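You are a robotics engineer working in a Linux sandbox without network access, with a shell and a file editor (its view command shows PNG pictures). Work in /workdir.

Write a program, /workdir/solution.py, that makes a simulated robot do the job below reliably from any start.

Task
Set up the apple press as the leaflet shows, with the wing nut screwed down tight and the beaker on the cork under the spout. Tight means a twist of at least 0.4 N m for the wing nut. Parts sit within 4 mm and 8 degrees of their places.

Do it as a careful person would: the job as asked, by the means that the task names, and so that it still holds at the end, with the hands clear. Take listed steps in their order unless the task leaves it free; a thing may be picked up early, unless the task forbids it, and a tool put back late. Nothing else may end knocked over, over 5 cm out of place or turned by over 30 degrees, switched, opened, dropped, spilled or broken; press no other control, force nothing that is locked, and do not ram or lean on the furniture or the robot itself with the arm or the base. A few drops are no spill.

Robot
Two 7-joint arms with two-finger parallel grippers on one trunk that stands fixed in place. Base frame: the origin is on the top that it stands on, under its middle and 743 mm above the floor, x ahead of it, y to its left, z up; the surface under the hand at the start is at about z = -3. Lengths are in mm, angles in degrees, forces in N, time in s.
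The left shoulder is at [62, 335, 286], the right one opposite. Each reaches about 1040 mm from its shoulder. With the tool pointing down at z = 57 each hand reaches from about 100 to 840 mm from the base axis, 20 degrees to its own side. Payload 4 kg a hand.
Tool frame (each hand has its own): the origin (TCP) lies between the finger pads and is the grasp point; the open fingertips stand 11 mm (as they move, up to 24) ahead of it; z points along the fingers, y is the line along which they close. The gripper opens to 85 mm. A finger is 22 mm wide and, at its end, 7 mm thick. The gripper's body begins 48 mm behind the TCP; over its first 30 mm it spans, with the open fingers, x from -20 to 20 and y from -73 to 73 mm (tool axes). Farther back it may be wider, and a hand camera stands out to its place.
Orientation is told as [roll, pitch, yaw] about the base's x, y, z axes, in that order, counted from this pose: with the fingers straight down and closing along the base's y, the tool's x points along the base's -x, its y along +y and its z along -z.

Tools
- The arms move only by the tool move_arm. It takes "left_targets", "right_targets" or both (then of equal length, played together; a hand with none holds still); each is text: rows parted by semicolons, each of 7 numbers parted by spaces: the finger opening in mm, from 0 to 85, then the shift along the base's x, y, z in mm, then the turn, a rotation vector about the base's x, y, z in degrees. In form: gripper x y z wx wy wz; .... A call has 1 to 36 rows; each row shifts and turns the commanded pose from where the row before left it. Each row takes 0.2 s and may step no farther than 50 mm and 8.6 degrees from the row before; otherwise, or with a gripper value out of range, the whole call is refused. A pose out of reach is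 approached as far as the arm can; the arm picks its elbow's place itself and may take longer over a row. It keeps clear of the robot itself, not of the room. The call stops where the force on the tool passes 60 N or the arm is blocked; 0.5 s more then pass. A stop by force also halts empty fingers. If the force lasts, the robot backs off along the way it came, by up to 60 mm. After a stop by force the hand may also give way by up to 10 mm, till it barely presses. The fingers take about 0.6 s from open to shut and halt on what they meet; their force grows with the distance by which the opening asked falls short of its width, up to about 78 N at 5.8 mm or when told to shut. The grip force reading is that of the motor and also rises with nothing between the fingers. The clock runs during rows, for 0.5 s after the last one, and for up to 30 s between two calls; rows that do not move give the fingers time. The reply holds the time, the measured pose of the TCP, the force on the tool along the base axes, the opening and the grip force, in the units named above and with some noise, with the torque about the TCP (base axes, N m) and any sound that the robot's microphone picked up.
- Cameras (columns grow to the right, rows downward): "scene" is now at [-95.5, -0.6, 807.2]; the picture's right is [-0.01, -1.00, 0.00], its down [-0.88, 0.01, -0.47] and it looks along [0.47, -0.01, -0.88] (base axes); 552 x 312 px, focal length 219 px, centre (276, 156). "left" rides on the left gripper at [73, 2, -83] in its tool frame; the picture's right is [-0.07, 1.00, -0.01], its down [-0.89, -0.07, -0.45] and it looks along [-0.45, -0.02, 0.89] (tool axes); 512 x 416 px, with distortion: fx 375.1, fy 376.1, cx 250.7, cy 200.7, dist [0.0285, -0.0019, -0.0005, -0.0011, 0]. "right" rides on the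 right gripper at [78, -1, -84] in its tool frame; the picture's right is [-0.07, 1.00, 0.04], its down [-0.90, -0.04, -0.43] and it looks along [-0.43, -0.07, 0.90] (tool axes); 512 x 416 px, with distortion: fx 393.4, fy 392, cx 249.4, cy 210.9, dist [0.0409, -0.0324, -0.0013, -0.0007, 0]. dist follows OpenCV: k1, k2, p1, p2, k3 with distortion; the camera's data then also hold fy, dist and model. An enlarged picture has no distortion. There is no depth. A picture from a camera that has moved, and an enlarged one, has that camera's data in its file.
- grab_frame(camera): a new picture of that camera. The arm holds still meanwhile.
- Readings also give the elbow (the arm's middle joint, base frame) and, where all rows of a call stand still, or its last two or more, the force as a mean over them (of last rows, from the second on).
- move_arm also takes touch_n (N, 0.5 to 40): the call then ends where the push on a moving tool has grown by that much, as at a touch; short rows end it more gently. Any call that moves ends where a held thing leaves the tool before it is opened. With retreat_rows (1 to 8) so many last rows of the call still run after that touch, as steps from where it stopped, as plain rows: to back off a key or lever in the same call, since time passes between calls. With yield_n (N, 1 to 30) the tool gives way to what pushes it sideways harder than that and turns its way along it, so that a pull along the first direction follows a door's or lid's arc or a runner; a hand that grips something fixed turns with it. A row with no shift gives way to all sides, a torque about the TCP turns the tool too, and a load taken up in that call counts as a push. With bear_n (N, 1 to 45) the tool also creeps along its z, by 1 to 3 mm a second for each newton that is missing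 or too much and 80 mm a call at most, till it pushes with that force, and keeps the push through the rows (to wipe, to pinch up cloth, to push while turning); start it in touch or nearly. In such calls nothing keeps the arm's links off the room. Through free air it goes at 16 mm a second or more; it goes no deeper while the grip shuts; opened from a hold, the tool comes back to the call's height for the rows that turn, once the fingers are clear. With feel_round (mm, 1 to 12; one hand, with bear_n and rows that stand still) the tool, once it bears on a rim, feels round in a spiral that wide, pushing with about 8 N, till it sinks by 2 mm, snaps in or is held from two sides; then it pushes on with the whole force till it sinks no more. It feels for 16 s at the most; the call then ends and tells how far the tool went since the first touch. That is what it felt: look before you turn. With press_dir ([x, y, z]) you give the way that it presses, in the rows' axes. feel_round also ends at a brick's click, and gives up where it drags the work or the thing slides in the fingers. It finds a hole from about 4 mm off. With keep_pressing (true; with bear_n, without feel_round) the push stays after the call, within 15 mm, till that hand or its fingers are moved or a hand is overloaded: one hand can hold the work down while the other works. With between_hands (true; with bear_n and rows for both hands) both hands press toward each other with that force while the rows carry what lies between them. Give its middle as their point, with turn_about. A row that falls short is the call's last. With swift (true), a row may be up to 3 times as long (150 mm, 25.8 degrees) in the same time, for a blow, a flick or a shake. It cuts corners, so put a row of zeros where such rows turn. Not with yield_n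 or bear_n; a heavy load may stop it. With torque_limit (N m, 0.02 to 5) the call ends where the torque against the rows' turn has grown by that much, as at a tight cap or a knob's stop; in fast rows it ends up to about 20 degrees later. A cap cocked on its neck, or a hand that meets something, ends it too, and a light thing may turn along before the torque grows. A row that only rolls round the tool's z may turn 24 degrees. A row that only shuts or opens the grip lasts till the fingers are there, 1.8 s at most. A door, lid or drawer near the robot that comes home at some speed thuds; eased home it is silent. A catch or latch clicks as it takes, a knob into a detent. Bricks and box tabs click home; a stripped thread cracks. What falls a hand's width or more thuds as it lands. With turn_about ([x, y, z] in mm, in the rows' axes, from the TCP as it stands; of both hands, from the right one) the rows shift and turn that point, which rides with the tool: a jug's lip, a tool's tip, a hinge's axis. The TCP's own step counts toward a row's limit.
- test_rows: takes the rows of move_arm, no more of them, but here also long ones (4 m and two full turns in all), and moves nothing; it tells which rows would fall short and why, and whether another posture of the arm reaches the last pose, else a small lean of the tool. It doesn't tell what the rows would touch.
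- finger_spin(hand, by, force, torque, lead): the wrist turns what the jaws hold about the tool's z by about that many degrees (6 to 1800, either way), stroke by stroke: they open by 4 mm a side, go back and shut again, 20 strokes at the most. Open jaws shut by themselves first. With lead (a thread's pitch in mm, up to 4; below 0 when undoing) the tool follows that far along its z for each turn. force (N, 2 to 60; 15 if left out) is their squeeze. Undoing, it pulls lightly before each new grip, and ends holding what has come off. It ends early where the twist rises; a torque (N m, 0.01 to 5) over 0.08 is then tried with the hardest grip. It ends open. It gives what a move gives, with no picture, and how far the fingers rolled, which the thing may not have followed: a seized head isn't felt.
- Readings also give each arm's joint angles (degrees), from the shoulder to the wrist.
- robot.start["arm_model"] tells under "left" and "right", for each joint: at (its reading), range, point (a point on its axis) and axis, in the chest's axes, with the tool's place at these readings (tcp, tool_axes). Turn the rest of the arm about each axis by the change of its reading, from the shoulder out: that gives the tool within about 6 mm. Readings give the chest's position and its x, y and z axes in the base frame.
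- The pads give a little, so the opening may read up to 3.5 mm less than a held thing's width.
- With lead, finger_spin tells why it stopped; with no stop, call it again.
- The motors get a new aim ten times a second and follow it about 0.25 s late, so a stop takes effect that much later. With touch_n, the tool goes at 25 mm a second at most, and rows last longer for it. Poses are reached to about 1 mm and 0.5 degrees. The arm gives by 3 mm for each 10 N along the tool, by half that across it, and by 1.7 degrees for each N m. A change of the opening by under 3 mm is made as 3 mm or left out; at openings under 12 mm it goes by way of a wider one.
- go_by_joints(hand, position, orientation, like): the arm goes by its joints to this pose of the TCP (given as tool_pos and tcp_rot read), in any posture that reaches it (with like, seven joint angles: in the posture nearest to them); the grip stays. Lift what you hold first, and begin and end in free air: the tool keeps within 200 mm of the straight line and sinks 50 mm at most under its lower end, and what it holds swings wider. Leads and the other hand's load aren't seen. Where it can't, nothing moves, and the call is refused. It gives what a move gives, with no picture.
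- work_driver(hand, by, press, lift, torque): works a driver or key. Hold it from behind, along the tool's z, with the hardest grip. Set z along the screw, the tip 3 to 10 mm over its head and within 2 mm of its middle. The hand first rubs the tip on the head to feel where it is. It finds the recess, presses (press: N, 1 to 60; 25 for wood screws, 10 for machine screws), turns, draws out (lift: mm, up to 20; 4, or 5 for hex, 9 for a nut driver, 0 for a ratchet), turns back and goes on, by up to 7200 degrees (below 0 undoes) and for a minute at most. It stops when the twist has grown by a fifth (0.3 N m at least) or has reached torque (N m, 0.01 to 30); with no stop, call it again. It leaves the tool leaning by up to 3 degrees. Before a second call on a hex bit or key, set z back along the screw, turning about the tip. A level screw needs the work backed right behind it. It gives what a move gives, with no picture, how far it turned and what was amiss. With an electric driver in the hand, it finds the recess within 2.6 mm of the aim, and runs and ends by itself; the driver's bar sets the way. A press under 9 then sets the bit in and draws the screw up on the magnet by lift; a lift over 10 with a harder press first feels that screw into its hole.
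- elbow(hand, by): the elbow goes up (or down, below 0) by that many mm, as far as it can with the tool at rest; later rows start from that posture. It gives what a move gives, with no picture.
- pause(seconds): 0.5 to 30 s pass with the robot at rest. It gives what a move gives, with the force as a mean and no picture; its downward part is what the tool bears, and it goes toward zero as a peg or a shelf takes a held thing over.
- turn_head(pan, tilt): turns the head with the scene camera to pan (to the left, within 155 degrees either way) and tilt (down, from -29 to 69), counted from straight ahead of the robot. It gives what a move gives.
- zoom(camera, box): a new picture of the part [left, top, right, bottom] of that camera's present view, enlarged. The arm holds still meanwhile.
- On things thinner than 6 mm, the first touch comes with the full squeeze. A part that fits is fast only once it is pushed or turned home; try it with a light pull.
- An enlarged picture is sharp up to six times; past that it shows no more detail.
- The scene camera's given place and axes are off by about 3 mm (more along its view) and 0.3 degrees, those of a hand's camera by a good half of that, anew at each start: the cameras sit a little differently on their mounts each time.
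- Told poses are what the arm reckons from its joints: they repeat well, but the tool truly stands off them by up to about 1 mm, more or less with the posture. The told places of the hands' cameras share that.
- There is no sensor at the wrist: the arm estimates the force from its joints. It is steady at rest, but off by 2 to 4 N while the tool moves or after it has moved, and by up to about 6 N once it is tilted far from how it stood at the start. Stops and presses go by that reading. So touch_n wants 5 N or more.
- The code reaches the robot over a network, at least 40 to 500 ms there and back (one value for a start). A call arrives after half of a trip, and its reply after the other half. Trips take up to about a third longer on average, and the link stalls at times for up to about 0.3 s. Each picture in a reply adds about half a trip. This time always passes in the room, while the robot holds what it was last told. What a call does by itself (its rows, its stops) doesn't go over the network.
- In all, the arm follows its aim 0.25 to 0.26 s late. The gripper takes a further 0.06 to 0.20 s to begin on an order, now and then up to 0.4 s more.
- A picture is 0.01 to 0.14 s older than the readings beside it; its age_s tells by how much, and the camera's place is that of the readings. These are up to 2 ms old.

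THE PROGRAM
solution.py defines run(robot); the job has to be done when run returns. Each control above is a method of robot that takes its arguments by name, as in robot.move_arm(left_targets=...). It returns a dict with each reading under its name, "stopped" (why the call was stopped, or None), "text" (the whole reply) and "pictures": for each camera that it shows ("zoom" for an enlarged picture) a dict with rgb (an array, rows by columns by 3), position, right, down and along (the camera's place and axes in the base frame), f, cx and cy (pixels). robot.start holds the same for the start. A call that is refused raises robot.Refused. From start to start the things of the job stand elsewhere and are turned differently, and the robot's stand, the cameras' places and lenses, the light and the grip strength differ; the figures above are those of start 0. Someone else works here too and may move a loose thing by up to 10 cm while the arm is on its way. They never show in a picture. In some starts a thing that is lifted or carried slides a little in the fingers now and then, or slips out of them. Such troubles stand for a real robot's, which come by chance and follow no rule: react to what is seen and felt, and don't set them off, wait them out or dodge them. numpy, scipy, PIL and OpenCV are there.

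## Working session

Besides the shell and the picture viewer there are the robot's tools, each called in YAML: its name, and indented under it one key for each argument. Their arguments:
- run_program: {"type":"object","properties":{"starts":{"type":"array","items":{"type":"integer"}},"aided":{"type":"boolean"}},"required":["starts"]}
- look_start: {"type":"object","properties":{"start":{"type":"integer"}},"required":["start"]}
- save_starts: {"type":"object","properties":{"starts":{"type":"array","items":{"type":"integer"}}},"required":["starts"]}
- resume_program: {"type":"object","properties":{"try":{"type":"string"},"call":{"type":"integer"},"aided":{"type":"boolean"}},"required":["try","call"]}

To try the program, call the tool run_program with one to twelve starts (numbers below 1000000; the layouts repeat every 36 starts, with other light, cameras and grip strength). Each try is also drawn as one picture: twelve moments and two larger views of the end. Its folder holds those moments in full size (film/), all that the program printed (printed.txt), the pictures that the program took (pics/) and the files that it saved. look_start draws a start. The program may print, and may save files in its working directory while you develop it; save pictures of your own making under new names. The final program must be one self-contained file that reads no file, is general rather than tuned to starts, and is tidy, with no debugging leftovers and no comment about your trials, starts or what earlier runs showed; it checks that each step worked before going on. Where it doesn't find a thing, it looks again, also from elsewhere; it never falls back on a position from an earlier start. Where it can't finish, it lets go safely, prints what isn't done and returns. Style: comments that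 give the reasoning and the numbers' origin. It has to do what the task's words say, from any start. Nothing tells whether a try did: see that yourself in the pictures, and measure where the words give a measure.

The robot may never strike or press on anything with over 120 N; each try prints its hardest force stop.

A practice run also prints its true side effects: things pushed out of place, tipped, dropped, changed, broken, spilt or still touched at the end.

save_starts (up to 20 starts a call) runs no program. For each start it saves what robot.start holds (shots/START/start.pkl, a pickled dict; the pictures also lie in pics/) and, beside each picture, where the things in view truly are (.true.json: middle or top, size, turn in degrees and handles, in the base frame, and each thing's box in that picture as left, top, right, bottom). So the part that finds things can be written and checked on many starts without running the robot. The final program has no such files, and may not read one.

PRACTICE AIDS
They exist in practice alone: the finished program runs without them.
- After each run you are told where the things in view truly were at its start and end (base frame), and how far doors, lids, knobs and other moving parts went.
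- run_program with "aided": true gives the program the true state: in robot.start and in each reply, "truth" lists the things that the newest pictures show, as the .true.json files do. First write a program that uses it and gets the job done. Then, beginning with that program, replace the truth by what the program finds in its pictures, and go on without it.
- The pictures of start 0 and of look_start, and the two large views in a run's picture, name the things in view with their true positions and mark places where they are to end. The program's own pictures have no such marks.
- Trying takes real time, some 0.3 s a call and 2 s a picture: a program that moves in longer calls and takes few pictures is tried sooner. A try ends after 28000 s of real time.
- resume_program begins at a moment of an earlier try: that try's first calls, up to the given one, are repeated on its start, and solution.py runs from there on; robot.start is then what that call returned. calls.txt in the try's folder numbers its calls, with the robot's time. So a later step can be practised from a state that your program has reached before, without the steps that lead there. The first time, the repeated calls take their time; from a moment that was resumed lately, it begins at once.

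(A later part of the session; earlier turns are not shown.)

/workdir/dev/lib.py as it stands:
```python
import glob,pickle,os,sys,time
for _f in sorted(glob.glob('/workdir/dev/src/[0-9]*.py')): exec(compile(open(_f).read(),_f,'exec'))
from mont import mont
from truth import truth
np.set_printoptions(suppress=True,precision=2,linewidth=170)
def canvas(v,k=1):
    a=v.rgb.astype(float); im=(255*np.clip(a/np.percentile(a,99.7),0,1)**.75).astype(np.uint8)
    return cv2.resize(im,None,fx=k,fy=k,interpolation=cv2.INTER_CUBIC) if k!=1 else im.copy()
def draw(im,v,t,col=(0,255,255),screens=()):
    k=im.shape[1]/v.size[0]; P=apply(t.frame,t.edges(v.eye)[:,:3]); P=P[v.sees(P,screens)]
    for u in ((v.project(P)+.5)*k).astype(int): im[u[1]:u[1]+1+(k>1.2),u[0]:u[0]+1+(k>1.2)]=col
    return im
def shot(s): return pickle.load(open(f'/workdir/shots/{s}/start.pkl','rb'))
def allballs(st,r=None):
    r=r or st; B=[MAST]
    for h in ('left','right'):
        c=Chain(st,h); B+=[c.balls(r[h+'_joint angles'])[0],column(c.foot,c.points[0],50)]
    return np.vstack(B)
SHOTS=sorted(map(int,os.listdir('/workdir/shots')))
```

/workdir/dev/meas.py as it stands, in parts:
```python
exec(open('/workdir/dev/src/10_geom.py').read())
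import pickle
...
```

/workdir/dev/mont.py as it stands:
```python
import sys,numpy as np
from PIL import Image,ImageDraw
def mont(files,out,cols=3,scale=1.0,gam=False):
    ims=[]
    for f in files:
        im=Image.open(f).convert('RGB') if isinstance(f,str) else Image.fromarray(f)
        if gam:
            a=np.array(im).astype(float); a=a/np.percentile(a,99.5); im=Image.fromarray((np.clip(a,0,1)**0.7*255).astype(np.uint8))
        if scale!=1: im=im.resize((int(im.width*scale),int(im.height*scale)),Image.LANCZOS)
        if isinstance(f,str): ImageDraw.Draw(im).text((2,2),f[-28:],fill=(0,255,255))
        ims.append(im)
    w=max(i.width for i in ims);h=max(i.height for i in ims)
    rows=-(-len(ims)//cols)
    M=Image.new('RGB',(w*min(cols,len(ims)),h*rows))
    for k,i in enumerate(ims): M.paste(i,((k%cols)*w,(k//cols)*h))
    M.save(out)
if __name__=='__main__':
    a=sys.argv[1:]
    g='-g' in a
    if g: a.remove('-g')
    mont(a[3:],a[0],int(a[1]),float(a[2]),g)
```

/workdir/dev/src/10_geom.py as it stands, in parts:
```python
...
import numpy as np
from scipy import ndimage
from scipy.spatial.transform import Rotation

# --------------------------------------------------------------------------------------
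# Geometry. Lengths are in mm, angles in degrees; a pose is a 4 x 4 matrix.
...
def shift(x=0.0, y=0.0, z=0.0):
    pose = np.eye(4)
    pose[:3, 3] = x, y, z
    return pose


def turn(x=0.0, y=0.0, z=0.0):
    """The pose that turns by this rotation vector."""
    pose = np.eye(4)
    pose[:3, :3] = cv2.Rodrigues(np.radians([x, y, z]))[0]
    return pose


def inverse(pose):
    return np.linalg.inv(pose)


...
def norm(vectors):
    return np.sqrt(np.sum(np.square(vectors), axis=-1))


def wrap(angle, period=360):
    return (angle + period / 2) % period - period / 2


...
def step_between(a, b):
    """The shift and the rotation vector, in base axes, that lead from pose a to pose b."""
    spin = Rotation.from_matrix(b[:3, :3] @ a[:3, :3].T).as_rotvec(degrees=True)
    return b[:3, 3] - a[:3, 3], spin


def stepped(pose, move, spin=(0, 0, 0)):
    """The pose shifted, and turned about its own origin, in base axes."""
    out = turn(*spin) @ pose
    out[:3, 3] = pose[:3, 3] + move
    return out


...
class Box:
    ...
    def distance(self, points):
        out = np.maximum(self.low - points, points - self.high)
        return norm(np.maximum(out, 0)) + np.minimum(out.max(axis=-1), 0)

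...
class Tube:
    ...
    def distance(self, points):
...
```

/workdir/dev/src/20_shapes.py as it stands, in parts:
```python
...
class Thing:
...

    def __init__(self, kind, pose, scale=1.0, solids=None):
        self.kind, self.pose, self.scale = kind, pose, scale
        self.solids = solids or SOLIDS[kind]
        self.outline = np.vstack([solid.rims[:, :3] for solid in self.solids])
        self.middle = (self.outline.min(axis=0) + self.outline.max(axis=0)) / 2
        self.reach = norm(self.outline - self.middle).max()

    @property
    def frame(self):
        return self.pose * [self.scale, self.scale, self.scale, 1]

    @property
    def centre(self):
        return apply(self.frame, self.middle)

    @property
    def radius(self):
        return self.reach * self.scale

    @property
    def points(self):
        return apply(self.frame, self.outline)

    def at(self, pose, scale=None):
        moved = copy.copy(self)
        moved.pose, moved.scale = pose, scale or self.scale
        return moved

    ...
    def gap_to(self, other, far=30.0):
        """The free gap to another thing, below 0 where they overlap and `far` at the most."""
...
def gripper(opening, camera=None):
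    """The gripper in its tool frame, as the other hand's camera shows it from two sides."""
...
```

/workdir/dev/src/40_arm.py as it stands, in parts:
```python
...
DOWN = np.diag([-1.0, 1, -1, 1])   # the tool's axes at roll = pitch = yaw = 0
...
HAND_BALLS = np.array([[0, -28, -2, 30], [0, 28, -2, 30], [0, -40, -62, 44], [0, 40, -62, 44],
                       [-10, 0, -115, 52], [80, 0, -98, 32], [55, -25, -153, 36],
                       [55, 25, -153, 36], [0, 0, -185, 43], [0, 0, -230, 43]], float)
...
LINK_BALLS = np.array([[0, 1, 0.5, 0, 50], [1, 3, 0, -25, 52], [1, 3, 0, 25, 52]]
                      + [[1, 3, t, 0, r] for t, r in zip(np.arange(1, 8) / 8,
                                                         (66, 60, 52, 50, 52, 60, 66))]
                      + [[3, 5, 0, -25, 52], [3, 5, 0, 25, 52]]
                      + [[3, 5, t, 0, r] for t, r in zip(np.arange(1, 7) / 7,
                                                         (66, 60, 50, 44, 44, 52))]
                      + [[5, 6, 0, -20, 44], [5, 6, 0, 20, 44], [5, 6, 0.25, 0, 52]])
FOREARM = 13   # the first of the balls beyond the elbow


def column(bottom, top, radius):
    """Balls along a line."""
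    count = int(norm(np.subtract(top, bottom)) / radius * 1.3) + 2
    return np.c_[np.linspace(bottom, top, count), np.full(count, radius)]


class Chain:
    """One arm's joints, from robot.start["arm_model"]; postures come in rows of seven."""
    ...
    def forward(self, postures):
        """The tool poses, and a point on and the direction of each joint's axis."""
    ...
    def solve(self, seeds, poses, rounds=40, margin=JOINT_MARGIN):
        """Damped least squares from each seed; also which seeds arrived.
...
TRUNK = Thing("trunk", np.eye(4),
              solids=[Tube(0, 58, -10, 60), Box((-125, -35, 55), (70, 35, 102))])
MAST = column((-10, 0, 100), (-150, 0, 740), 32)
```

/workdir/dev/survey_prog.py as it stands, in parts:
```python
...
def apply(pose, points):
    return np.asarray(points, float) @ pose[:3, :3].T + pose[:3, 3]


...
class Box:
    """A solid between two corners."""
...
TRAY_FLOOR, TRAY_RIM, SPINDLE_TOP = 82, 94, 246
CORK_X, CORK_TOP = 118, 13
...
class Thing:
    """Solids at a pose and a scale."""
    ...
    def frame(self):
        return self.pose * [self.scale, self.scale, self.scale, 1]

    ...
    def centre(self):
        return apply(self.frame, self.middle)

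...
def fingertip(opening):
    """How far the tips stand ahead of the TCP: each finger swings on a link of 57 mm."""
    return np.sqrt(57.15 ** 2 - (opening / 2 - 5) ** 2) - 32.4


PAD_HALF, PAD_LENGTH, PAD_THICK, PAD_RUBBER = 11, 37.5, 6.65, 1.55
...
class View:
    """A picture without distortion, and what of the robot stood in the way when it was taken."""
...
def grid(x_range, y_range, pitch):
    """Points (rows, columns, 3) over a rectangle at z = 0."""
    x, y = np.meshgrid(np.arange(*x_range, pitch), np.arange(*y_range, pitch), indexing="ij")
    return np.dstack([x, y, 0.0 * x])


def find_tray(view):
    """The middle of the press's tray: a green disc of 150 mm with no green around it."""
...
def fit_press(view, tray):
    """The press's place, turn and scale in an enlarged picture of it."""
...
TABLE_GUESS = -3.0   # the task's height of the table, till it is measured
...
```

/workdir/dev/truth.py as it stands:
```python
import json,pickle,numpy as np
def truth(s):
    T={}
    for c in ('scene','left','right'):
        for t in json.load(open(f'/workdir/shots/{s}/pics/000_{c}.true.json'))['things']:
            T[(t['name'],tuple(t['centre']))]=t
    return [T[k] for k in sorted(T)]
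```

View /workdir/dev/v.png

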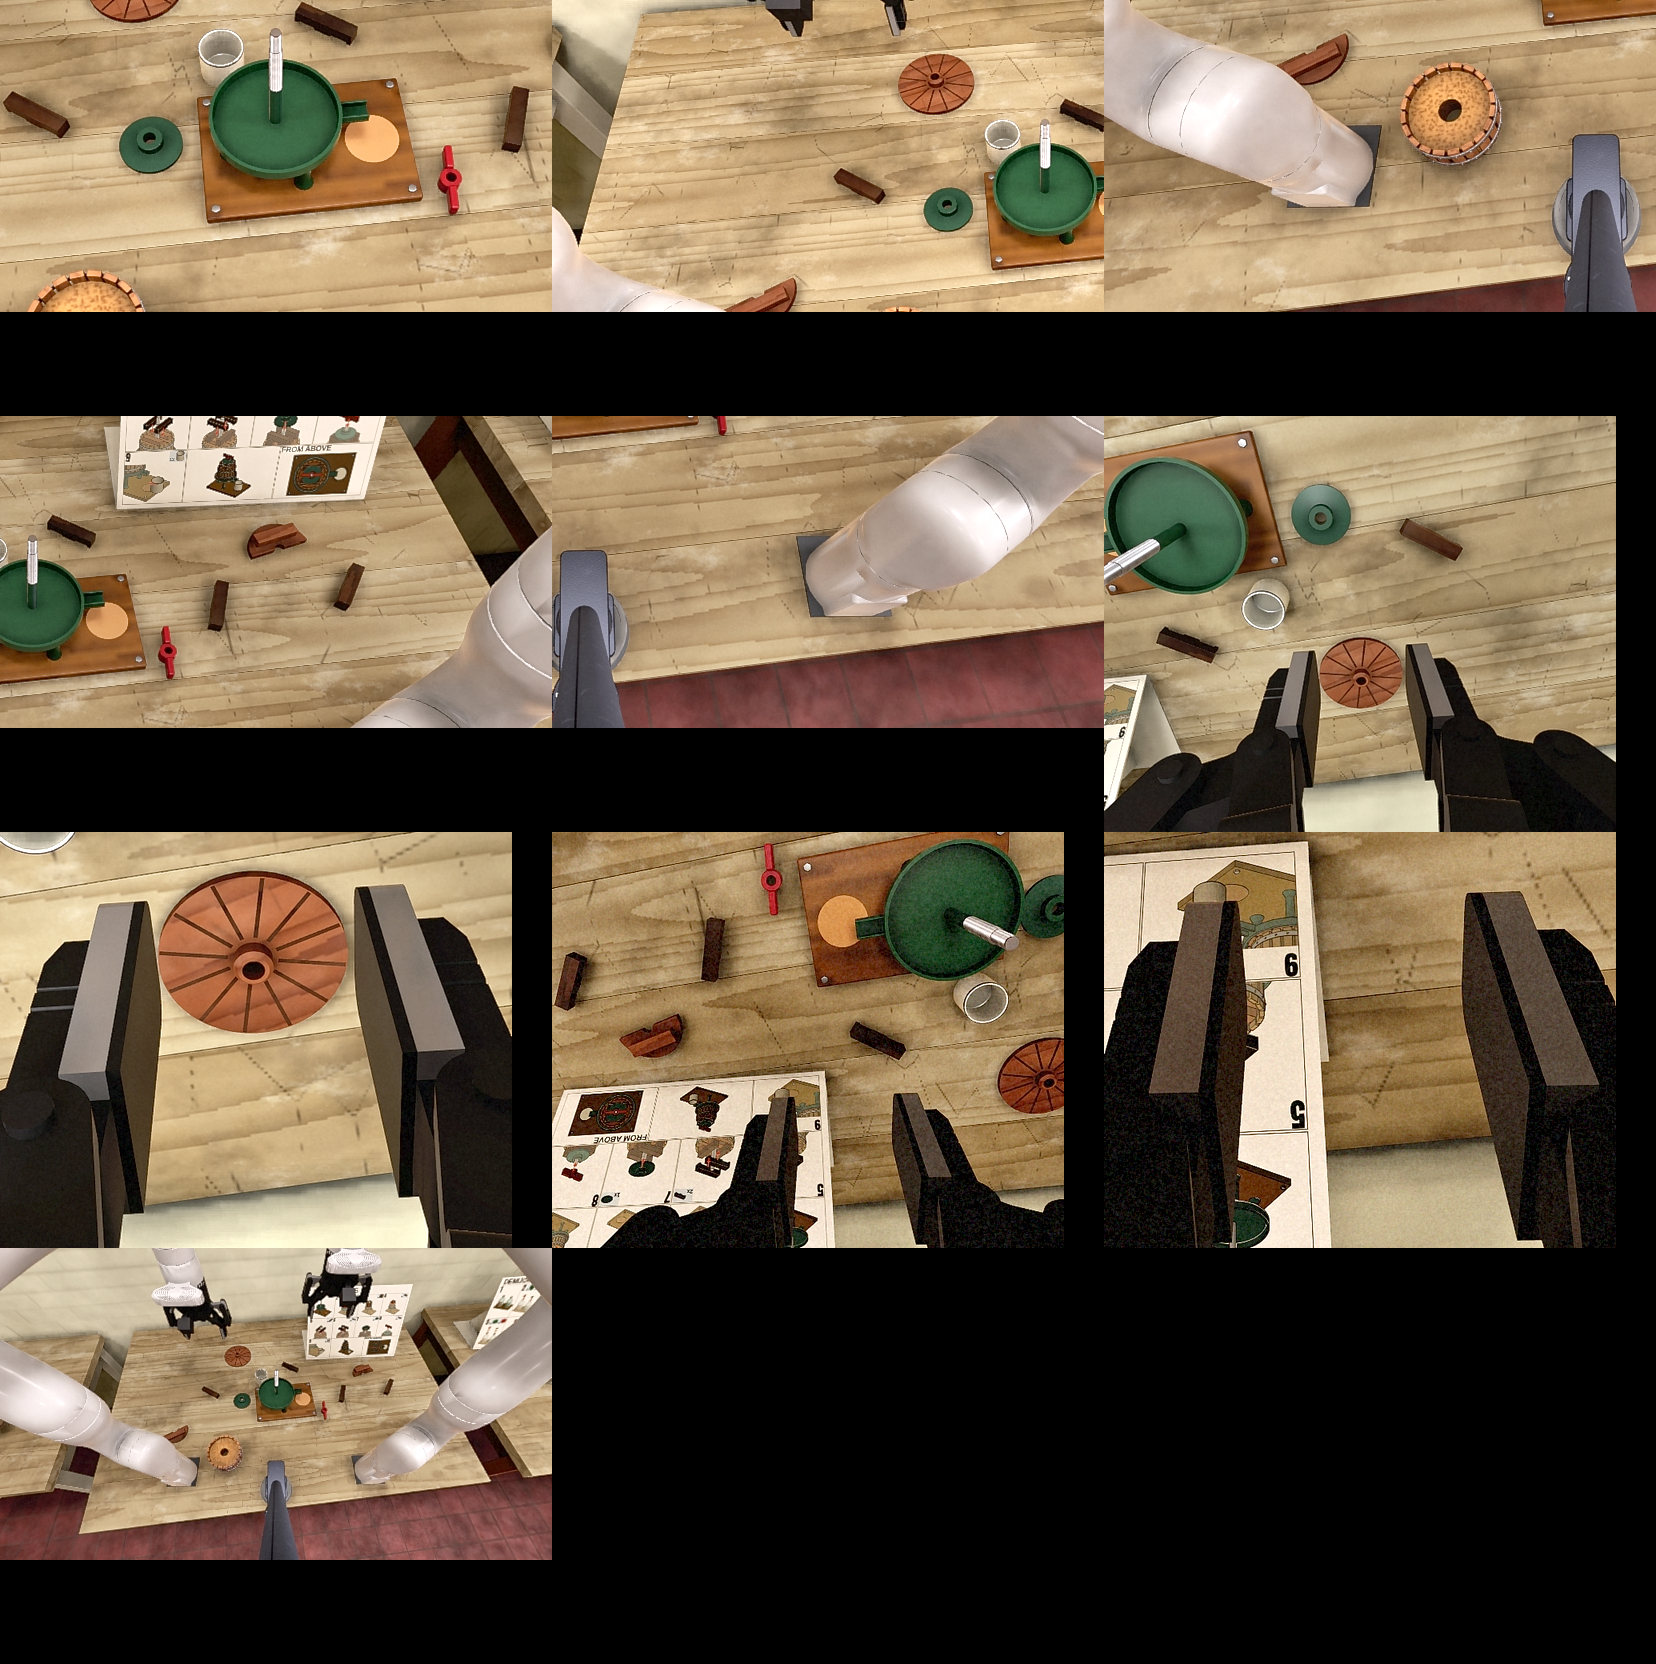

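```bash
cd /workdir/dev && python3 - <<'E'
import re
p='src/10_geom.py'; s=open(p).read()
s=s.replace("from scipy import ndimage\n","from scipy import ndimage\nfrom scipy.sparse.csgraph import dijkstra\nfrom scipy.spatial.distance import cdist\n")
open(p,'w').write(s)
E
cat > src/45_motion.py <<'E'


# --------------------------------------------------------------------------------------
# Driving an arm.
# --------------------------------------------------------------------------------------

MAX_ROWS, MAX_TURN, MAX_OPENING = 36, 8.0, 85.0   # move_arm's limits, the turn rounded down


class Trouble(Exception):
    """A step has not gone as planned; the job looks again and makes a new plan."""


class Arm:
    """One arm: its readings, the pose it was last told to take (aim), and what it holds."""

    def __init__(self, robot, readings, side):
        self.robot, self.readings, self.side = robot, readings, side
        self.chain = Chain(robot.start, side)
        self.lens = View(side, readings["pictures"][side])
        self.mount = inverse(self.pose) @ self.lens.pose
        self.camera_error = np.zeros(3)   # tool axes
        self.aim, self.opening = self.pose, MAX_OPENING
        self.held = None                  # a thing, with its pose in the tool frame

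    def read(self, name):
        return np.array(self.readings[f"{self.side}_{name}"], float)

    @property
    def pose(self):
        pose = shift(*self.read("tool_pos"))
        pose[:3, :3] = Rotation.from_euler("xyz", self.read("tcp_rot"), degrees=True).as_matrix()
        return pose @ DOWN

    @property
    def posture(self):
        return self.read("joint angles")

    @property
    def width(self):
        return float(self.read("gripper_width"))

    @property
    def post(self):
        """Balls round the part of the arm that never moves away: foot to shoulder."""
        return column(self.chain.foot, self.chain.points[1], 52)

    def balls(self, postures=None, held=None):
        held = held or self.held
        carried = np.vstack([HAND_BALLS, held.balls]) if held else HAND_BALLS
        return self.chain.balls(self.posture if postures is None else postures, carried)

    def hand(self, pose, opening):
        return gripper(round(opening), tuple(self.mount[:3, 3].round())).at(pose)

    def call(self, tool, **arguments):
        reply = getattr(self.robot, tool)(**arguments)
        self.readings.update(reply)
        return reply["stopped"]

    def play(self, rows, **limits):
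        """Runs rows of (opening, shift, turn); tells why they were stopped, if they were."""
        for first in range(0, len(rows), MAX_ROWS):
            part = rows[first:first + MAX_ROWS]
            text = "; ".join(" ".join(f"{v:.4f}" for v in np.hstack(row)) for row in part)
            stopped = self.call("move_arm", **{f"{self.side}_targets": text}, **limits)
            trail = [self.aim]
            for _, move, spin in part:
                for _ in range(40):
                    trail.append(stepped(trail[-1], move / 40, spin / 40))
            self.aim, self.opening = trail[-1], part[-1][0]
            if stopped:
                # After a stop the robot's aim lies on the rows' line, as far as the tool got.
                miss = (np.array(trail) - self.pose) * [100, 100, 100, 1]
                self.aim = trail[np.argmin(np.square(miss).sum(axis=(1, 2)))]
                if "now the measured one" in self.readings["text"]:
                    self.aim = self.pose
                return stopped
        return None

    def move(self, *poses, pace=25, **limits):
        """Straight lines through the poses, at `pace` mm a row."""
        rows = []
        for a, b in zip([self.aim, *poses], poses):
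            move, spin = step_between(a, b)
            count = int(max(norm(move) / pace, norm(spin) / MAX_TURN)) + 1
            rows += [(self.opening, move / count, spin / count)] * count
        return self.play(rows, **limits)

    def grip(self, opening, rows=1):
        """Takes the fingers to an opening; in more rows they meet a thing more gently."""
        still = np.zeros(3)
        openings = np.linspace(self.width, opening, rows + 1)[1:].clip(0, MAX_OPENING)
        self.play([(each, still, still) for each in [*openings, openings[-1]]])

    def swing(self, posture):
        """Goes to a posture on the straight line between the joint angles."""
        pose = self.chain.forward(posture)[0][0]
        angles = Rotation.from_matrix((pose @ DOWN)[:3, :3]).as_euler("xyz", degrees=True)
        stopped = self.call("go_by_joints", hand=self.side, position=pose[:3, 3].tolist(),
                            orientation=angles.tolist(), like=posture.tolist())
        self.aim = self.pose if stopped else pose
        if stopped:
            raise Trouble(f"the {self.side} arm was stopped on its way: {stopped}")
E
cat > src/50_plan.py <<'E'


# --------------------------------------------------------------------------------------
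# Planning: which postures keep clear of everything, and the way from one to the next.
# --------------------------------------------------------------------------------------

FAR = 80.0          # gaps wider than this are all equally good
SWING_GAP = 25.0    # go_by_joints may miss a posture by some degrees, the elbow by about this
LINK_GAP = 12.0     # rows are followed more closely
LINKS = len(LINK_BALLS)


def ball_gaps(a, b):
    """The smallest gap from each ball of a (..., n, 4) to the balls b (..., m, 4)."""
    a, b = a[..., :, None, :], b[..., None, :, :]
    return (norm(a[..., :3] - b[..., :3]) - a[..., 3] - b[..., 3]).min(axis=-1)


Course = collections.namedtuple("Course", "index postures cost")


class Room:
    """What is known of the table and the things on it."""

    def __init__(self, arms):
        self.arms, self.random = arms, np.random.default_rng(0)
        self.press = None
        self.fixtures = []   # wall, shelf and leaflet
        self.loose = []      # parts that lie about
        self.fitted = []     # parts that are in their places

    @property
    def table(self):
        return self.press.pose[2, 3] if self.press else TABLE_GUESS

    @property
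    def things(self):
        return [thing for thing in (TRUNK, self.press, *self.fixtures, *self.loose, *self.fitted)
                if thing]

    def other(self, arm):
        return next(each for each in self.arms if each is not arm)

    def gaps(self, arm, postures, held=None, both=False, without=None):
        """The gap round each of the arm's balls; with `both`, to the other arm as it stands."""
        balls = arm.balls(postures, held)
        centres, radii = balls[..., :3], balls[..., 3]
        gaps = np.minimum(FAR, centres[..., 2] - radii - self.table)
        for thing in self.things:
            near = norm(centres - thing.centre) < thing.radius + radii + FAR
            if thing is not without and near.any():
                gaps[near] = np.minimum(gaps[near], thing.distance(centres[near]) - radii[near])
        other = self.other(arm)
        robot = np.vstack([MAST, other.post, *(other.balls() if both else ())])
        apart = (cdist(centres.reshape(-1, 3), robot[:, :3]) - robot[:, 3]).min(axis=1)
        gaps = np.minimum(gaps, apart.reshape(radii.shape) - radii)
        gaps[:, FOREARM:] = np.minimum(gaps[:, FOREARM:], ball_gaps(balls[:, FOREARM:], arm.post))
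        gaps[:, LINKS:] = np.minimum(gaps[:, LINKS:],
                                     ball_gaps(balls[:, LINKS:], balls[:, :FOREARM - 1]))
        gaps[:, :SHOULDER] = FAR
        return gaps

    def hand_gap(self, hand, without=None):
        """The gap round a gripper or a part, by its true shape."""
        gaps = [hand.gap_to(thing) for thing in self.things if thing is not without]
        posts = np.vstack([MAST, *(arm.post for arm in self.arms)])
        return min(*gaps, (hand.distance(posts[:, :3]) - posts[:, 3]).min() - LINK_GAP)

    def seeds(self, arm, poses):
        """Random elbow-up postures that face the poses."""
        to = poses[:, :3, 3] - arm.chain.foot
        home = arm.chain.tcp - arm.chain.foot
        bearing = wrap(np.degrees(np.arctan2(to[:, 1], to[:, 0]) - np.arctan2(home[1], home[0])))
        seeds = self.random.normal([0, 15, 0, 90, 0, 70, 0], [25, 20, 25, 20, 30, 20, 0],
                                   (len(poses), 7))
        seeds[:, 0] = wrap(seeds[:, 0] + arm.chain.at[[0, 2]].sum()
                           + bearing * arm.chain.axes[0, 2])
        seeds[:, 6] = self.random.uniform(-170, 170, len(poses))
        return seeds

    def strain(self, arm, postures, gaps):
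        """The cost of postures near a joint's end, stretched out, or close to something."""
        ends = np.minimum(postures - arm.chain.ends[0], arm.chain.ends[1] - postures)
        return (np.square(np.maximum(0, 1 - ends / 20)).sum(axis=1) * 3
                + np.square(np.maximum(0, 1 - np.abs(postures[:, [3, 5]]) / 35)).sum(axis=1) * 3
                + np.square(1 - gaps[:, :LINKS].min(axis=1) / FAR) * 2)

    def courses(self, arm, lines, first=None, last=None, without=None, tries=12):
        """Postures in which the arm can follow straight lines, each a list of poses.

        The lines begin and end in free air, holding `first` and `last`.
        """
        index = np.repeat(np.arange(len(lines)), tries)
        if not len(index):
            return []
        lines = np.array(lines)[index]
        postures, good = arm.chain.solve(self.seeds(arm, lines[:, 1]), lines[:, 1], margin=12)
        trails, cost = np.zeros((len(index), 0, 7)), np.zeros(len(index))
        for k in range(lines.shape[1]):
            index, lines, trails, cost = index[good], lines[good], trails[good], cost[good]
            if not len(index):
                return []
            postures, good = arm.chain.solve(postures[good], lines[:, k], rounds=15, margin=4)
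            end = k in (0, lines.shape[1] - 1)
            gaps = self.gaps(arm, postures, (last if k else first) if end else None,
                             without=without if k else None)
            good &= gaps.min(axis=1) > SWING_GAP if end else gaps[:, WRIST].min(axis=1) > LINK_GAP
            if k:
                good &= np.abs(postures - trails[:, -1]).max(axis=1) < 50
            trails = np.hstack([trails, postures[:, None]])
            cost = np.maximum(cost, self.strain(arm, postures, gaps))
        return [Course(*each) for each in zip(index[good], trails[good], cost[good])]

    def stations(self, arm, count=250):
        """Random free postures, high above the table, with the tool leaning as it does now."""
        poses = []
        for _ in range(count):
            bearing, yaw, reach, z = self.random.uniform((-np.pi, -180, 200, 250),
                                                         (np.pi, 180, 620, 520))
            pose = turn(z=yaw) @ (arm.pose if arm.held else DOWN)
            pose[:3, 3] = arm.chain.foot + [reach * np.cos(bearing), reach * np.sin(bearing), z]
            poses.append(pose)
        postures, good = arm.chain.solve(self.seeds(arm, np.array(poses)), poses, margin=8)
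        postures = postures[good]
        return postures[self.gaps(arm, postures, both=True).min(axis=1) > 1.5 * SWING_GAP]

    def can_swing(self, arm, a, b):
        line = np.linspace(a, b, int(np.abs(b - a).max() / 2.5) + 3)
        if arm.held:
            # Parts stay about as level as they are at both ends, above all the full basket.
            up = arm.chain.forward(line)[0][:, 2, :3]
            limit = 20 if arm.held.kind == "basket" else 35
            if np.maximum(up @ up[0], up @ up[-1]).min() < np.cos(np.radians(limit)):
                return False
        gaps = self.gaps(arm, line, both=True)
        return (gaps >= np.minimum(SWING_GAP, np.minimum(gaps[0], gaps[-1]) - 3)).all()

    def route(self, arm, goal):
        """Postures that lead to the goal, by way of as few stations as it takes."""
        if self.can_swing(arm, arm.posture, goal):
            return [goal]
        nodes = np.vstack([arm.posture, goal, self.stations(arm),
                           *(self.above(arm, end) for end in (arm.posture, goal))])
        lengths = cdist(nodes, nodes) + 30
        free = set()
        for _ in range(600):
            before = dijkstra(lengths, indices=0, return_predecessors=True)[1]
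            way = [1]
            while way[0] > 0:
                way.insert(0, before[way[0]])
            if way[0] < 0:
                break
            for a, b in zip(way, way[1:]):
                if (a, b) not in free and not self.can_swing(arm, nodes[a], nodes[b]):
                    lengths[a, b] = lengths[b, a] = 0
                    break
                free.add((a, b))
            else:
                return list(nodes[way[1:]])
        raise Trouble(f"no free way for the {arm.side} arm")

    def above(self, arm, posture):
        """Free postures a little above this one, which lead out of a narrow place."""
        pose = arm.chain.forward(posture)[0][0]
        poses = [stepped(pose, self.random.uniform((-80, -80, 40), (80, 80, 260)))
                 for _ in range(12)]
        postures = arm.chain.solve([posture] * len(poses), poses, margin=6)[0]
        return postures[self.gaps(arm, postures, both=True).min(axis=1) > SWING_GAP]

    def travel(self, arm, goal):
        for station in self.route(arm, goal):
            # Short swings stay within the bounds that go_by_joints sets for the tool's path.
            for posture in hops(arm.chain, arm.posture, station):
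                arm.swing(posture)

    def make_way(self, arm, wanted, gap=90):
        """Takes an arm out of the space (balls) that is wanted for something else."""
        if ball_gaps(arm.balls()[0, FOREARM - 3:], wanted).min() > gap:
            return
        postures = np.vstack([arm.posture, self.stations(arm)])
        gaps = np.array([ball_gaps(balls[FOREARM - 3:], wanted).min()
                         for balls in arm.balls(postures)])
        merit = np.minimum(gaps, 2 * gap) - 0.3 * norm(postures - arm.posture)
        if merit.argmax():
            self.travel(arm, postures[merit.argmax()])


def hops(chain, a, b):
    """Splits a swing till the tool keeps near the straight line and hardly sinks."""
    path = chain.forward(np.linspace(a, b, 13))[0][:, :3, 3]
    stray = norm(path - np.linspace(path[0], path[-1], 13)).max()
    if stray < 150 and path[:, 2].min() > min(path[0, 2], path[-1, 2]) - 30:
        return [b]
    return hops(chain, a, (a + b) / 2) + hops(chain, (a + b) / 2, b)
E
python3 - <<'E'
p='/workdir/dev/src/40_arm.py'; s=open(p).read()
s=s.replace("FOREARM = 13   # the first of the balls beyond the elbow\n","SHOULDER, FOREARM = 3, 13   # so many balls stay at the shoulder; the first beyond the elbow\nWRIST = np.r_[:len(LINK_BALLS), len(LINK_BALLS) + np.array([8, 9])]   # all up to the gripper\n")
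open(p,'w').write(s)
p='/workdir/dev/src/20_shapes.py'; s=open(p).read()
s=s.replace('''    def at(self, pose, scale=None):''','''    @property
    def balls(self):
        """Balls that enclose the edges, one for each cell of a coarse grid."""
        cells = np.floor((self.outline - self.middle * [1, 1, 0]) / 40)
        groups = [self.points[(cells == cell).all(axis=1)] for cell in np.unique(cells, axis=0)]
        return np.array([[*group.mean(axis=0), norm(group - group.mean(axis=0)).max()]
                         for group in groups])

    def at(self, pose, scale=None):''')
open(p,'w').write(s)
E
python3 -c "
from truth import truth
for t in truth(0): print(t)
" | cut -c1-260 | head -5; cat ../runs/010_start8/printed.txt | head -30 | cut -c1-400
```

```text
{'name': 'drain board', 'centre': [597.0, 175.0, 8.0], 'size': [127.0, 127.0, 21.0], 'yaw': 111.0, 'tilt': 0, 'foot_top_z': [-3.0, 18.0], 'box': [446, 206, 514, 282]}
{'name': 'enamel beaker', 'centre': [458.0, 58.0, 22.0], 'size': [53.0, 53.0, 49.0], 'yaw': 61.0, 'tilt': 0, 'foot_top_z': [-3.0, 47.0], 'box': [401, 141, 458, 192]}
{'name': 'half-moon plate', 'centre': [199.0, 383.0, 9.0], 'size': [100.0, 49.0, 23.0], 'yaw': 119.0, 'tilt': 0, 'foot_top_z': [-3.0, 20.0]}
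{'name': 'half-moon plate', 'centre': [509.0, -394.0, 9.0], 'size': [100.0, 49.0, 23.0], 'yaw': -71.0, 'tilt': 0, 'foot_top_z': [-3.0, 20.0], 'box': [67, 182, 132, 226]}
{'name': 'notched block', 'centre': [380.0, -287.0, 7.0], 'size': [80.0, 19.0, 19.0], 'yaw': -16.0, 'tilt': 0, 'foot_top_z': [-3.0, 16.0], 'box': [150, 86, 174, 151]}
gj left [400. 250. 280.] None dq 54.0 err [-0.3 -0.1 -0.7  0.   0.4 -0.2 -0.2] [ 0.   0.  -0.1] 3.3
(0, 0, 0) 1 0 err [ 0.  -0.2  0.2] [0.2, -0.2, -0.2] [-0.8, -1.4, 0.5] 0.9 0.5 
(0.3, 0, 0) 1 0 err [-0.3 -0.2  0.2] [0.2, -0.2, -0.2] [-0.8, -1.4, 0.5] 0.9 0.5 
(0.3, 0, 0) 1 0 err [-0.6 -0.2  0.2] [0.2, -0.2, -0.2] [-0.8, -1.3, 0.5] 0.8 0.7 
(0.3, 0, 0) 1 0 err [0.2 0.  0. ] [0.2, -0.2, -0.2] [-1.2, -1.7, 0.6] 0.9 0.5 
(0.3, 0, 0) 1 0 err [-0.2 -0.1  0. ] [0.2, -0.2, -0.2] [-1.2, -1.8, 0.6] 0.8 0.5 
(0.3, 0, 0) 1 0 err [-0.5 -0.1  0. ] [0.2, -0.2, -0.2] [-1.2, -1.8, 0.6] 0.9 0.5 
(0, -0.5, 0) 1 0 err [-0.5  0.4  0. ] [0.2, -0.2, -0.2] [-1.2, -1.7, 0.6] 0.8 0.5 
(0, -0.5, 0) 1 0 err [-0.4 -0.2  0.1] [0.2, -0.2, -0.3] [-0.3, -1.9, 0.8] 0.9 0.4 
(0, -0.5, 0) 1 0 err [-0.4  0.4  0. ] [0.2, -0.2, -0.2] [-0.2, -2.0, 0.8] 0.8 0.7 
(20, 0, 0) 1 0 err [-0.1  0.5 -0.6] [0.3, -0.1, -0.2] [-0.1, 0.4, -1.1] 0.9 0.5 
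(0, 0, 0) 3 0 err [-0.4  0.1 -0.4] [0.2, -0.2, -0.2] [-0.1, 0.3, -0.9] 1.3 0.6 
(-20, 0, 0) 1 2 err [-0.   0.2  0. ] [0.2, -0.3, -0.2] [-0.3, -1.4, -0.8] 1.2 0.6 
(0, 40, 0) 2 0 err [-0.1 -0.4  0.1] [0.2, -0.2, -0.3] [-0.1, -0.8, 0.8] 1.6 0.8 
(0, 0, -40) 4 0 err [ 0.1  0.1 -0.2] [0.2, 0.2, -0.2] [-1.6, 0.0, -0.4] 1.4 0.9 
(0, 0, 0) 3 0 err [0.2 0.2 0.3] [0.2, 0.0, -0.1] [-1.3, -0.1, -0.5] 1.3 0.6 
(0, 0, -5) 4 0 err [-0.1  0.4 -0.2] [0.2, 0.1, -0.2] [0.2, -1.3, -0.3] 1.5 0.7 
(0, 0, -5) 4 0 err [-0.3 -0.3  0.2] [0.2, 0.1, -0.1] [-0.2, -0.4, 1.1] 1.5 0.7 
(0, 0, -40) 1 0 err [-0.5  0.2 -0.5] [0.1, 0.2, -0.1] [0.4, -1.8, 1.7] 0.8 0.7 
(0, 0, -3) 18 0 err [ 0.3  0.  18.4] [0.1, 0.1, -0.1] [0.3, -0.8, 0.5] 3.5 1.9 stopped in row 14 (left hand): the force on the tool changed by as much as was asked; the commanded pose now lies on the row's line, as far along as the tool got
(0, 0, 0) 3 0 err [ 0.4  0.  18.4] [0.1, 0.0, -0.1] [0.2, -1.0, 0.3] 1.2 0.7 
(0, 0, 1) 1 2 err [ 0.2  0.1 18.2] [0.2, 0.1, -0.1] [-0.2, -1.0, -0.7] 1.2 0.8 
(0, 0, 1) 1 2 err [ 0.2  0.  18.1] [0.2, 0.1, -0.1] [0.2, -2.4, -0.3] 1.3 0.6 
(0, 0, 5) 1 2 err [-0.  -0.1 18.4] [0.2, 0.1, -0.1] [-0.9, -2.3, 0.6] 1.3 0.6 
(0, 0, -1) 12 0 err [ 0.2  0.3 23.3] [0.1, 0.1, -0.1] [0.2, 0.0, 1.0] 2.7 1.3 stopped in row 10 (left hand): the force on the tool changed by as much as was asked; the commanded pose now lies on the row's line, as far along as the tool got
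(0, 0, 0) 3 0 err [ 0.2  0.1 23.3] [0.1, 0.1, -0.2] [0.0, -0.2, 0.9] 1.3 0.8 
(0, 0, 30) 1 0 err [-0.6 -0.7 23.3] [0.2, 0.0, -0.2] [-1.0, -1.1, 0.2] 0.8 0.5 
```

```bash
cd /workdir/dev && cat > src/55_grasp.py <<'E'


# --------------------------------------------------------------------------------------
# Grasps, and the straight lines on which a part is taken up and put down.
# --------------------------------------------------------------------------------------

ROUND = ("drain board", "basket", "pressure plate", "beaker")
THREADED = ("drain board", "basket", "pressure plate", "wing nut")   # go over the spindle
RELEASE = 7.0   # the fingers let go by so much more than the part's width

Grasp = collections.namedtuple("Grasp", "pose width wide cost")
Line = collections.namedtuple("Line", "arm grasp poses postures cost")


def grasps(part):
    """Tool poses in the part's frame. The fingers close along its y; the hand leans along x.

    The spindle comes up through the middle of the press, so the hand leans away from it, the
    more the lower the part goes. A lean above 0 has the camera on the low side; on the high
    side it is nearer to the spindle and needs more lean.
    """
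    s = part.scale
    # Where the pads' lowest corner is (x, y, z), the width, the room for the open fingers.
    xs, y, z, width, spare, leans = {
        "drain board": ((2,), 0, 8 * s + 1.5, 28 * s, 24, (38, 46, -58)),        # hub
        "basket": ((4,), 58 * s, 54 * s + 2, 6 * s, 24, (28, 40, -55)),          # wall
        "half-moon": ((26 * s,), 24 * s, 10 * s + 2, 20 * s, 22, (25, 38, -25, -40)),   # rib
        "block": ((26 * s,), 0, 6 * s, 20 * s, 22, (25, 38, -25, -40)),
        "pressure plate": ((4,), 0, 6 * s + 2, 32 * s, 24, (0, 20, -20, 38, -38)),      # hub
        "wing nut": ((0,), 0, 4, 26 * s, 22, (0,)),                              # hub
        "beaker": ((8,), 0, 24 * s, 56 * s, 22, (22, 35, 50, -40)),
    }[part.kind]
    found = []
    for x, lean, end in itertools.product(xs, leans, (1, -1) if y else (1,)):
        angle = np.radians(abs(lean))
        corner = PAD_HALF * np.cos(angle) if lean else x
        tip = shift(end * (x - corner), y, z + PAD_HALF * np.sin(angle))
        pose = (tip @ turn(z=90 - 90 * end) @ turn(y=abs(lean)) @ DOWN
                @ turn(z=180 * (lean > 0)) @ shift(z=-fingertip(width)))
        found.append(Grasp(pose, width, min(width + spare, MAX_OPENING), 0.5 * leans.index(lean)))
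    return found


def twins(kind, pose, free=False):
    """The poses in which a part looks the same, or all turns if its turn is free."""
    pitch = 20 if free or kind in ROUND else 360 if kind == "half-moon" else 180
    return [pose @ turn(z=yaw) for yaw in range(0, 360, pitch)]


def between(a, b, part):
    move, spin = step_between(a, b)
    return stepped(a, move * part, spin * part)


UP = np.array([0.0, 0.0, 1.0])


class Planner(Room):
    """Chooses the hand, the grasp and the postures for a part."""

    def free_air(self, pose, direction, least, held=None):
        """The nearest pose in that direction from which the arm may swing."""
        balls = np.vstack([HAND_BALLS, held.balls]) if held else HAND_BALLS
        ways = np.arange(least, 400, 25)
        centres = apply(pose, balls[:, :3]) + ways[:, None, None] * direction
        gaps = np.min([thing.distance(centres) for thing in self.things], axis=0) - balls[:, 3]
        return stepped(pose, direction * ways[np.argmax(gaps.min(axis=1) > SWING_GAP + 5)])

    def pick_line(self, part, pose):
        """In along the fingers, where the camera keeps the part in view, and straight up."""
        hover = self.free_air(pose, -pose[:3, 2], 90)
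        lifted = self.free_air(pose, UP, 70, part.at(inverse(pose) @ part.pose))
        return [hover, between(hover, pose, 0.5), pose, between(pose, lifted, 0.5), lifted]

    def place_line(self, held, seat):
        """Straight down, and out along the fingers; the beaker slides in under the spout."""
        pose = near = seat @ inverse(held.pose)
        local = apply(inverse(self.press.frame), seat[:3, 3])
        if held.kind == "beaker" and norm(local[:2] - [CORK_X, 0]) < 10:
            near = stepped(pose, 30 * self.press.pose[:3, 0] + 3 * UP)
        over = (SPINDLE_TOP - local[2]) * self.press.scale if norm(local[:2]) < 60 else 0
        hover = self.free_air(near, UP, over + 50, held)
        away = self.free_air(pose, -pose[:3, 2], 90)
        if near is pose:
            near = between(hover, pose, 0.5)
        return [hover, near, pose, between(pose, away, 0.5), away]

    def cheapest(self, arm, grasp, lines, courses, gap_of, haste):
        """The best course, with a cost for the way to it and for a tight fit of the hand."""
        best, gap_of = None, functools.lru_cache(maxsize=None)(gap_of)
        costs = [each.cost + haste * norm(each.postures[0] - arm.posture) for each in courses]
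        for cost, course in sorted(zip(costs, courses), key=lambda pair: pair[0]):
            if best and cost + 0.3 > best.cost:
                break
            gap = gap_of(course.index)
            cost += 4 * (1 - min(gap, 1)) ** 2
            if gap > 0 and (not best or cost < best.cost):
                best = Line(arm, grasp, lines[course.index], course.postures, cost)
        return best

    def picking(self, arm, part, grasp):
        lines = [self.pick_line(part.at(pose), pose @ grasp.pose)
                 for pose in twins(part.kind, part.pose)]
        held = part.at(inverse(grasp.pose))

        def gap_of(index):
            hover, _, pose, _, lifted = lines[index]
            hands = [arm.hand(between(pose, hover, t), grasp.wide) for t in (0, 0.25, 0.6)]
            hands += [arm.hand(between(pose, lifted, t), grasp.width) for t in (0.25, 0.6)]
            return (min(self.hand_gap(hand, part) for hand in hands) - 1) / 12

        courses = self.courses(arm, lines, last=held, without=part, tries=160 // len(lines) ** 0.8)
        return self.cheapest(arm, grasp, lines, courses, gap_of, 0.004)

    def placing(self, arm, held, grasp, seats, haste=0.004):
        lines = [self.place_line(held, pose) for seat in seats
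                 for pose in twins(held.kind, seat, held.kind == "wing nut")]

        def gap_of(index):
            hover, near, pose, _, away = lines[index]
            hands = [arm.hand(between(pose, away, t), grasp.width + RELEASE) for t in (0, 0.3)]
            hands += [arm.hand(between(pose, near, t), grasp.width) for t in (0.4, 1)]
            return min(self.hand_gap(hand) for hand in hands) / 3

        courses = self.courses(arm, lines, first=held, tries=160 // len(lines) ** 0.8)
        return self.cheapest(arm, grasp, lines, courses, gap_of, haste)

    def choose(self, part, seats):
        """The best way to pick the part up from which it can go to one of the seats."""
        best = None
        arms = sorted(self.arms, key=lambda arm: abs(norm(part.centre - arm.chain.foot) - 450))
        for grasp, arm in itertools.product(grasps(part), arms):
            if best and best.cost < grasp.cost + 1.5:
                break
            pick = self.picking(arm, part, grasp)
            place = pick and self.placing(arm, part.at(inverse(grasp.pose)), grasp, seats, 0)
            if place and (not best or pick.cost + place.cost + grasp.cost < best.cost):
                best = pick._replace(cost=pick.cost + place.cost + grasp.cost)
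        return best
E
sed -i 's/index = np.repeat(np.arange(len(lines)), tries)/index = np.repeat(np.arange(len(lines)), int(tries))/' src/50_plan.py
cat > aid.py <<'E'
KIND={'drain board':'drain board','press basket':'basket','half-moon plate':'half-moon','notched block':'block','pressure plate':'pressure plate','enamel beaker':'beaker','wing nut':'wing nut'}
def from_truth(t,s,table=None):
    k=KIND[t['name']]; P=shift(t['centre'][0],t['centre'][1],t['foot_top_z'][0] if table is None else table)@turn(z=t['yaw'])
    if k=='half-moon': P=P@shift(0,-27*s,0)
    return Thing(k,P,s)
def scale_table(T):
    ref={'drain board':134,'press basket':124,'half-moon plate':106,'notched block':84,'pressure plate':78,'wing nut':84}
    a=[(t['size'][0],ref[t['name']]) for t in T if t['name'] in ref]
    return sum(x for x,y in a)/sum(y for x,y in a), float(np.mean([t['foot_top_z'][0] for t in T if t['name'] in KIND]))
def true_fixtures(T,press):
    F=[Thing('wall',press.pose,solids=[Box((-1500,440,-50),(1500,700,1500)),Box((-1500,240,700),(1500,700,1500)),Box((-1500,340,600),(1500,700,1500))])]
    for t in T:
        if t['name']=='press leaflet':
            h=np.array(t['size'])/2; F.append(Thing('leaflet',shift(*t['centre'])@turn(z=t['yaw']),solids=[Box(-h,h)]))
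    return F
def seat_list(press):
    s=press.scale; f=lambda x,y,z,a=0: press.pose@shift(x*s,y*s,z*s)@turn(z=a)
    return [('drain board',[f(0,0,82)]),('basket',[f(0,0,90)]),('half-moon',[f(0,0,144),f(0,0,144,180)]),('block',[f(24,0,164,90),f(-24,0,164,90)]),('block',[f(0,24,180),f(0,-24,180)]),('pressure plate',[f(0,0,200)]),('wing nut',[f(0,0,242)]),('beaker',[f(118,0,13)])]
E
echo "exec(open('/workdir/dev/aid.py').read())" >> lib.py
cat > tplan.py <<'E'
from lib import *
class Mock:
    def __init__(s,st): s.start=st
def setq(arm,q):
    P=arm.chain.forward(q)[0][0]; r=arm.readings; h=arm.side
    r[h+'_joint angles']=q; r[h+'_tool_pos']=P[:3,3]; r[h+'_tcp_rot']=Rotation.from_matrix((P@DOWN)[:3,:3]).as_euler('xyz',degrees=True); arm.aim=P
N=[0,0]
def swing(arm,q): N[0]+=1; N[1]+=np.abs(q-arm.posture).max(); setq(arm,q)
Arm.swing=swing
for n in map(int,sys.argv[1:]):
    t0=time.time(); N[:]=0,0
    st=shot(n); T=truth(n); s,table=scale_table(T); rd=dict(st); arms=[Arm(Mock(st),rd,h) for h in ('left','right')]
    st2=shot(46) if n==10 else st
    v=View('scene',st2['pictures']['scene'],balls=allballs(st2)); press,_=fit_press(v,find_tray(v)); press.pose[2,3]=table; press.scale=s
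    R=Planner(arms); R.press=press; R.fixtures=true_fixtures(T,press); R.loose=[from_truth(t,s,table) for t in T if t['name'] in KIND]
    out=[]
    for kind,seats in seat_list(press):
        while seats:
            c=[p for p in R.loose if p.kind==kind]
            if not c: out.append(kind[:3]+'?'); R.fitted.append(Thing(kind,seats.pop(),s)); continue
            p=c[0]; L=R.choose(p,seats)
            try:
                if not L: raise Trouble('noplan')
                a=L.arm; R.make_way(R.other(a),a.balls(L.postures).reshape(-1,4)); R.travel(a,L.postures[0]); setq(a,L.postures[-1]); a.held=p.at(inverse(L.grasp.pose)); R.loose.remove(p)
                M=R.placing(a,a.held,L.grasp,seats)
                if not M: raise Trouble('noplace')
                R.make_way(R.other(a),a.balls(M.postures).reshape(-1,4)); R.travel(a,M.postures[0]); setq(a,M.postures[-1])
                P=M.poses[2]@a.held.pose; a.held=None; q=p.at(P); R.fitted.append(q)
                seats.pop(int(np.argmin([norm(p.at(x).centre-q.centre) for x in seats])))
                out.append('%s:%s%.1f/%.1f'%(kind[:3],a.side[0],L.grasp.cost,L.cost))
            except Trouble as e:
                out.append('**%s %s %s**'%(kind,e,p.centre[:2].round()))
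                for a in arms: a.held=None
                if p in R.loose: R.loose.remove(p)
                R.fitted.append(p.at(seats.pop()))
    print(n,' '.join(out),'hops',N[0],int(N[1]/20),'s; cpu %.0f'%(time.time()-t0),flush=True)
E
export OMP_NUM_THREADS=1 OPENBLAS_NUM_THREADS=1; python3 tplan.py 0 1
```

```text
0 **drain board noplace [597. 175.]** **basket noplace [120. 182.]** **half-moon noplace [199. 383.]** **half-moon noplace [ 509. -394.]** **block noplace [ 380. -287.]** **block noplace [393. 276.]** **block noplace [ 411. -494.]** **block noplace [523. -70.]** pre:l0.0/0.4 **wing nut noplan [ 300. -200.]** **beaker noplace [458.  58.]** hops 26 59 s; cpu 9
1 **drain board noplace [424. 137.]** bas:r0.5/1.4 **half-moon noplace [327. 438.]** **half-moon noplan [450. 297.]** **block noplan [ -24. -255.]** **block no free way for the left arm [116. -87.]** **block noplan [ 305. -364.]** **block noplace [ 367. -301.]** **pressure plate no free way for the left arm [541. 400.]** **wing nut noplan [ 186. -289.]** **beaker no free way for the right arm [ 205. -417.]** hops 17 50 s; cpu 16
```

```bash
cd /workdir/dev && cat > ed.py <<'E'
def sub(f,a,b,n=1):
    p='/workdir/dev/src/'+f if '/' not in f else f
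    s=open(p).read(); assert s.count(a)>=1,('missing',f,a); assert n==0 or s.count(a)==n,('count',s.count(a),a)
    open(p,'w').write(s.replace(a,b))
def cut(f,a,b,new):
    p='/workdir/dev/src/'+f if '/' not in f else f
    s=open(p).read(); assert s.count(a)==1,(s.count(a),a); i=s.index(a); j=s.index(b,i+1) if b else len(s)
    open(p,'w').write(s[:i]+new+s[j:])
E
python3 - <<'E'
from ed import *
cut('45_motion.py','    def balls(self','    def hand(','''    @property
    def body(self):
        """Balls round the arm as it stands."""
        return self.balls(self.posture, self.held)[0]

    def balls(self, postures, held=None):
        carried = np.vstack([HAND_BALLS, held.balls]) if held else HAND_BALLS
        return self.chain.balls(postures, carried)

''')
sub('50_plan.py','*(other.balls() if both else ())','other.body[:None if both else 0]')
sub('50_plan.py','postures, both=True','postures, arm.held, True',0)
sub('50_plan.py','line, both=True','line, arm.held, True')
sub('50_plan.py','arm.balls()[0, FOREARM - 3:]','arm.body[FOREARM - 3:]')
E
export OMP_NUM_THREADS=1 OPENBLAS_NUM_THREADS=1; python3 tplan.py 0 1
```

```text
0 dra:l0.0/0.5 **basket no free way for the left arm [120. 182.]** hal:r0.5/2.4 **half-moon no free way for the left arm [ 509. -394.]** blo:r0.5/1.3 **block no free way for the left arm [393. 276.]** blo:r0.5/1.8 blo:r0.5/1.3 pre:l0.0/0.6 **wing nut noplan [ 300. -200.]** bea:l0.0/0.3 hops 37 98 s; cpu 18
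1 dra:l0.0/0.5 **basket no free way for the left arm [187. 214.]** hal:l0.5/3.4 **half-moon noplan [450. 297.]** **block noplan [ -24. -255.]** blo:l0.5/2.1 **block noplan [ 305. -364.]** blo:l0.5/3.3 pre:l0.0/0.4 **wing nut noplan [ 186. -289.]** bea:l0.0/0.7 hops 24 64 s; cpu 13
```

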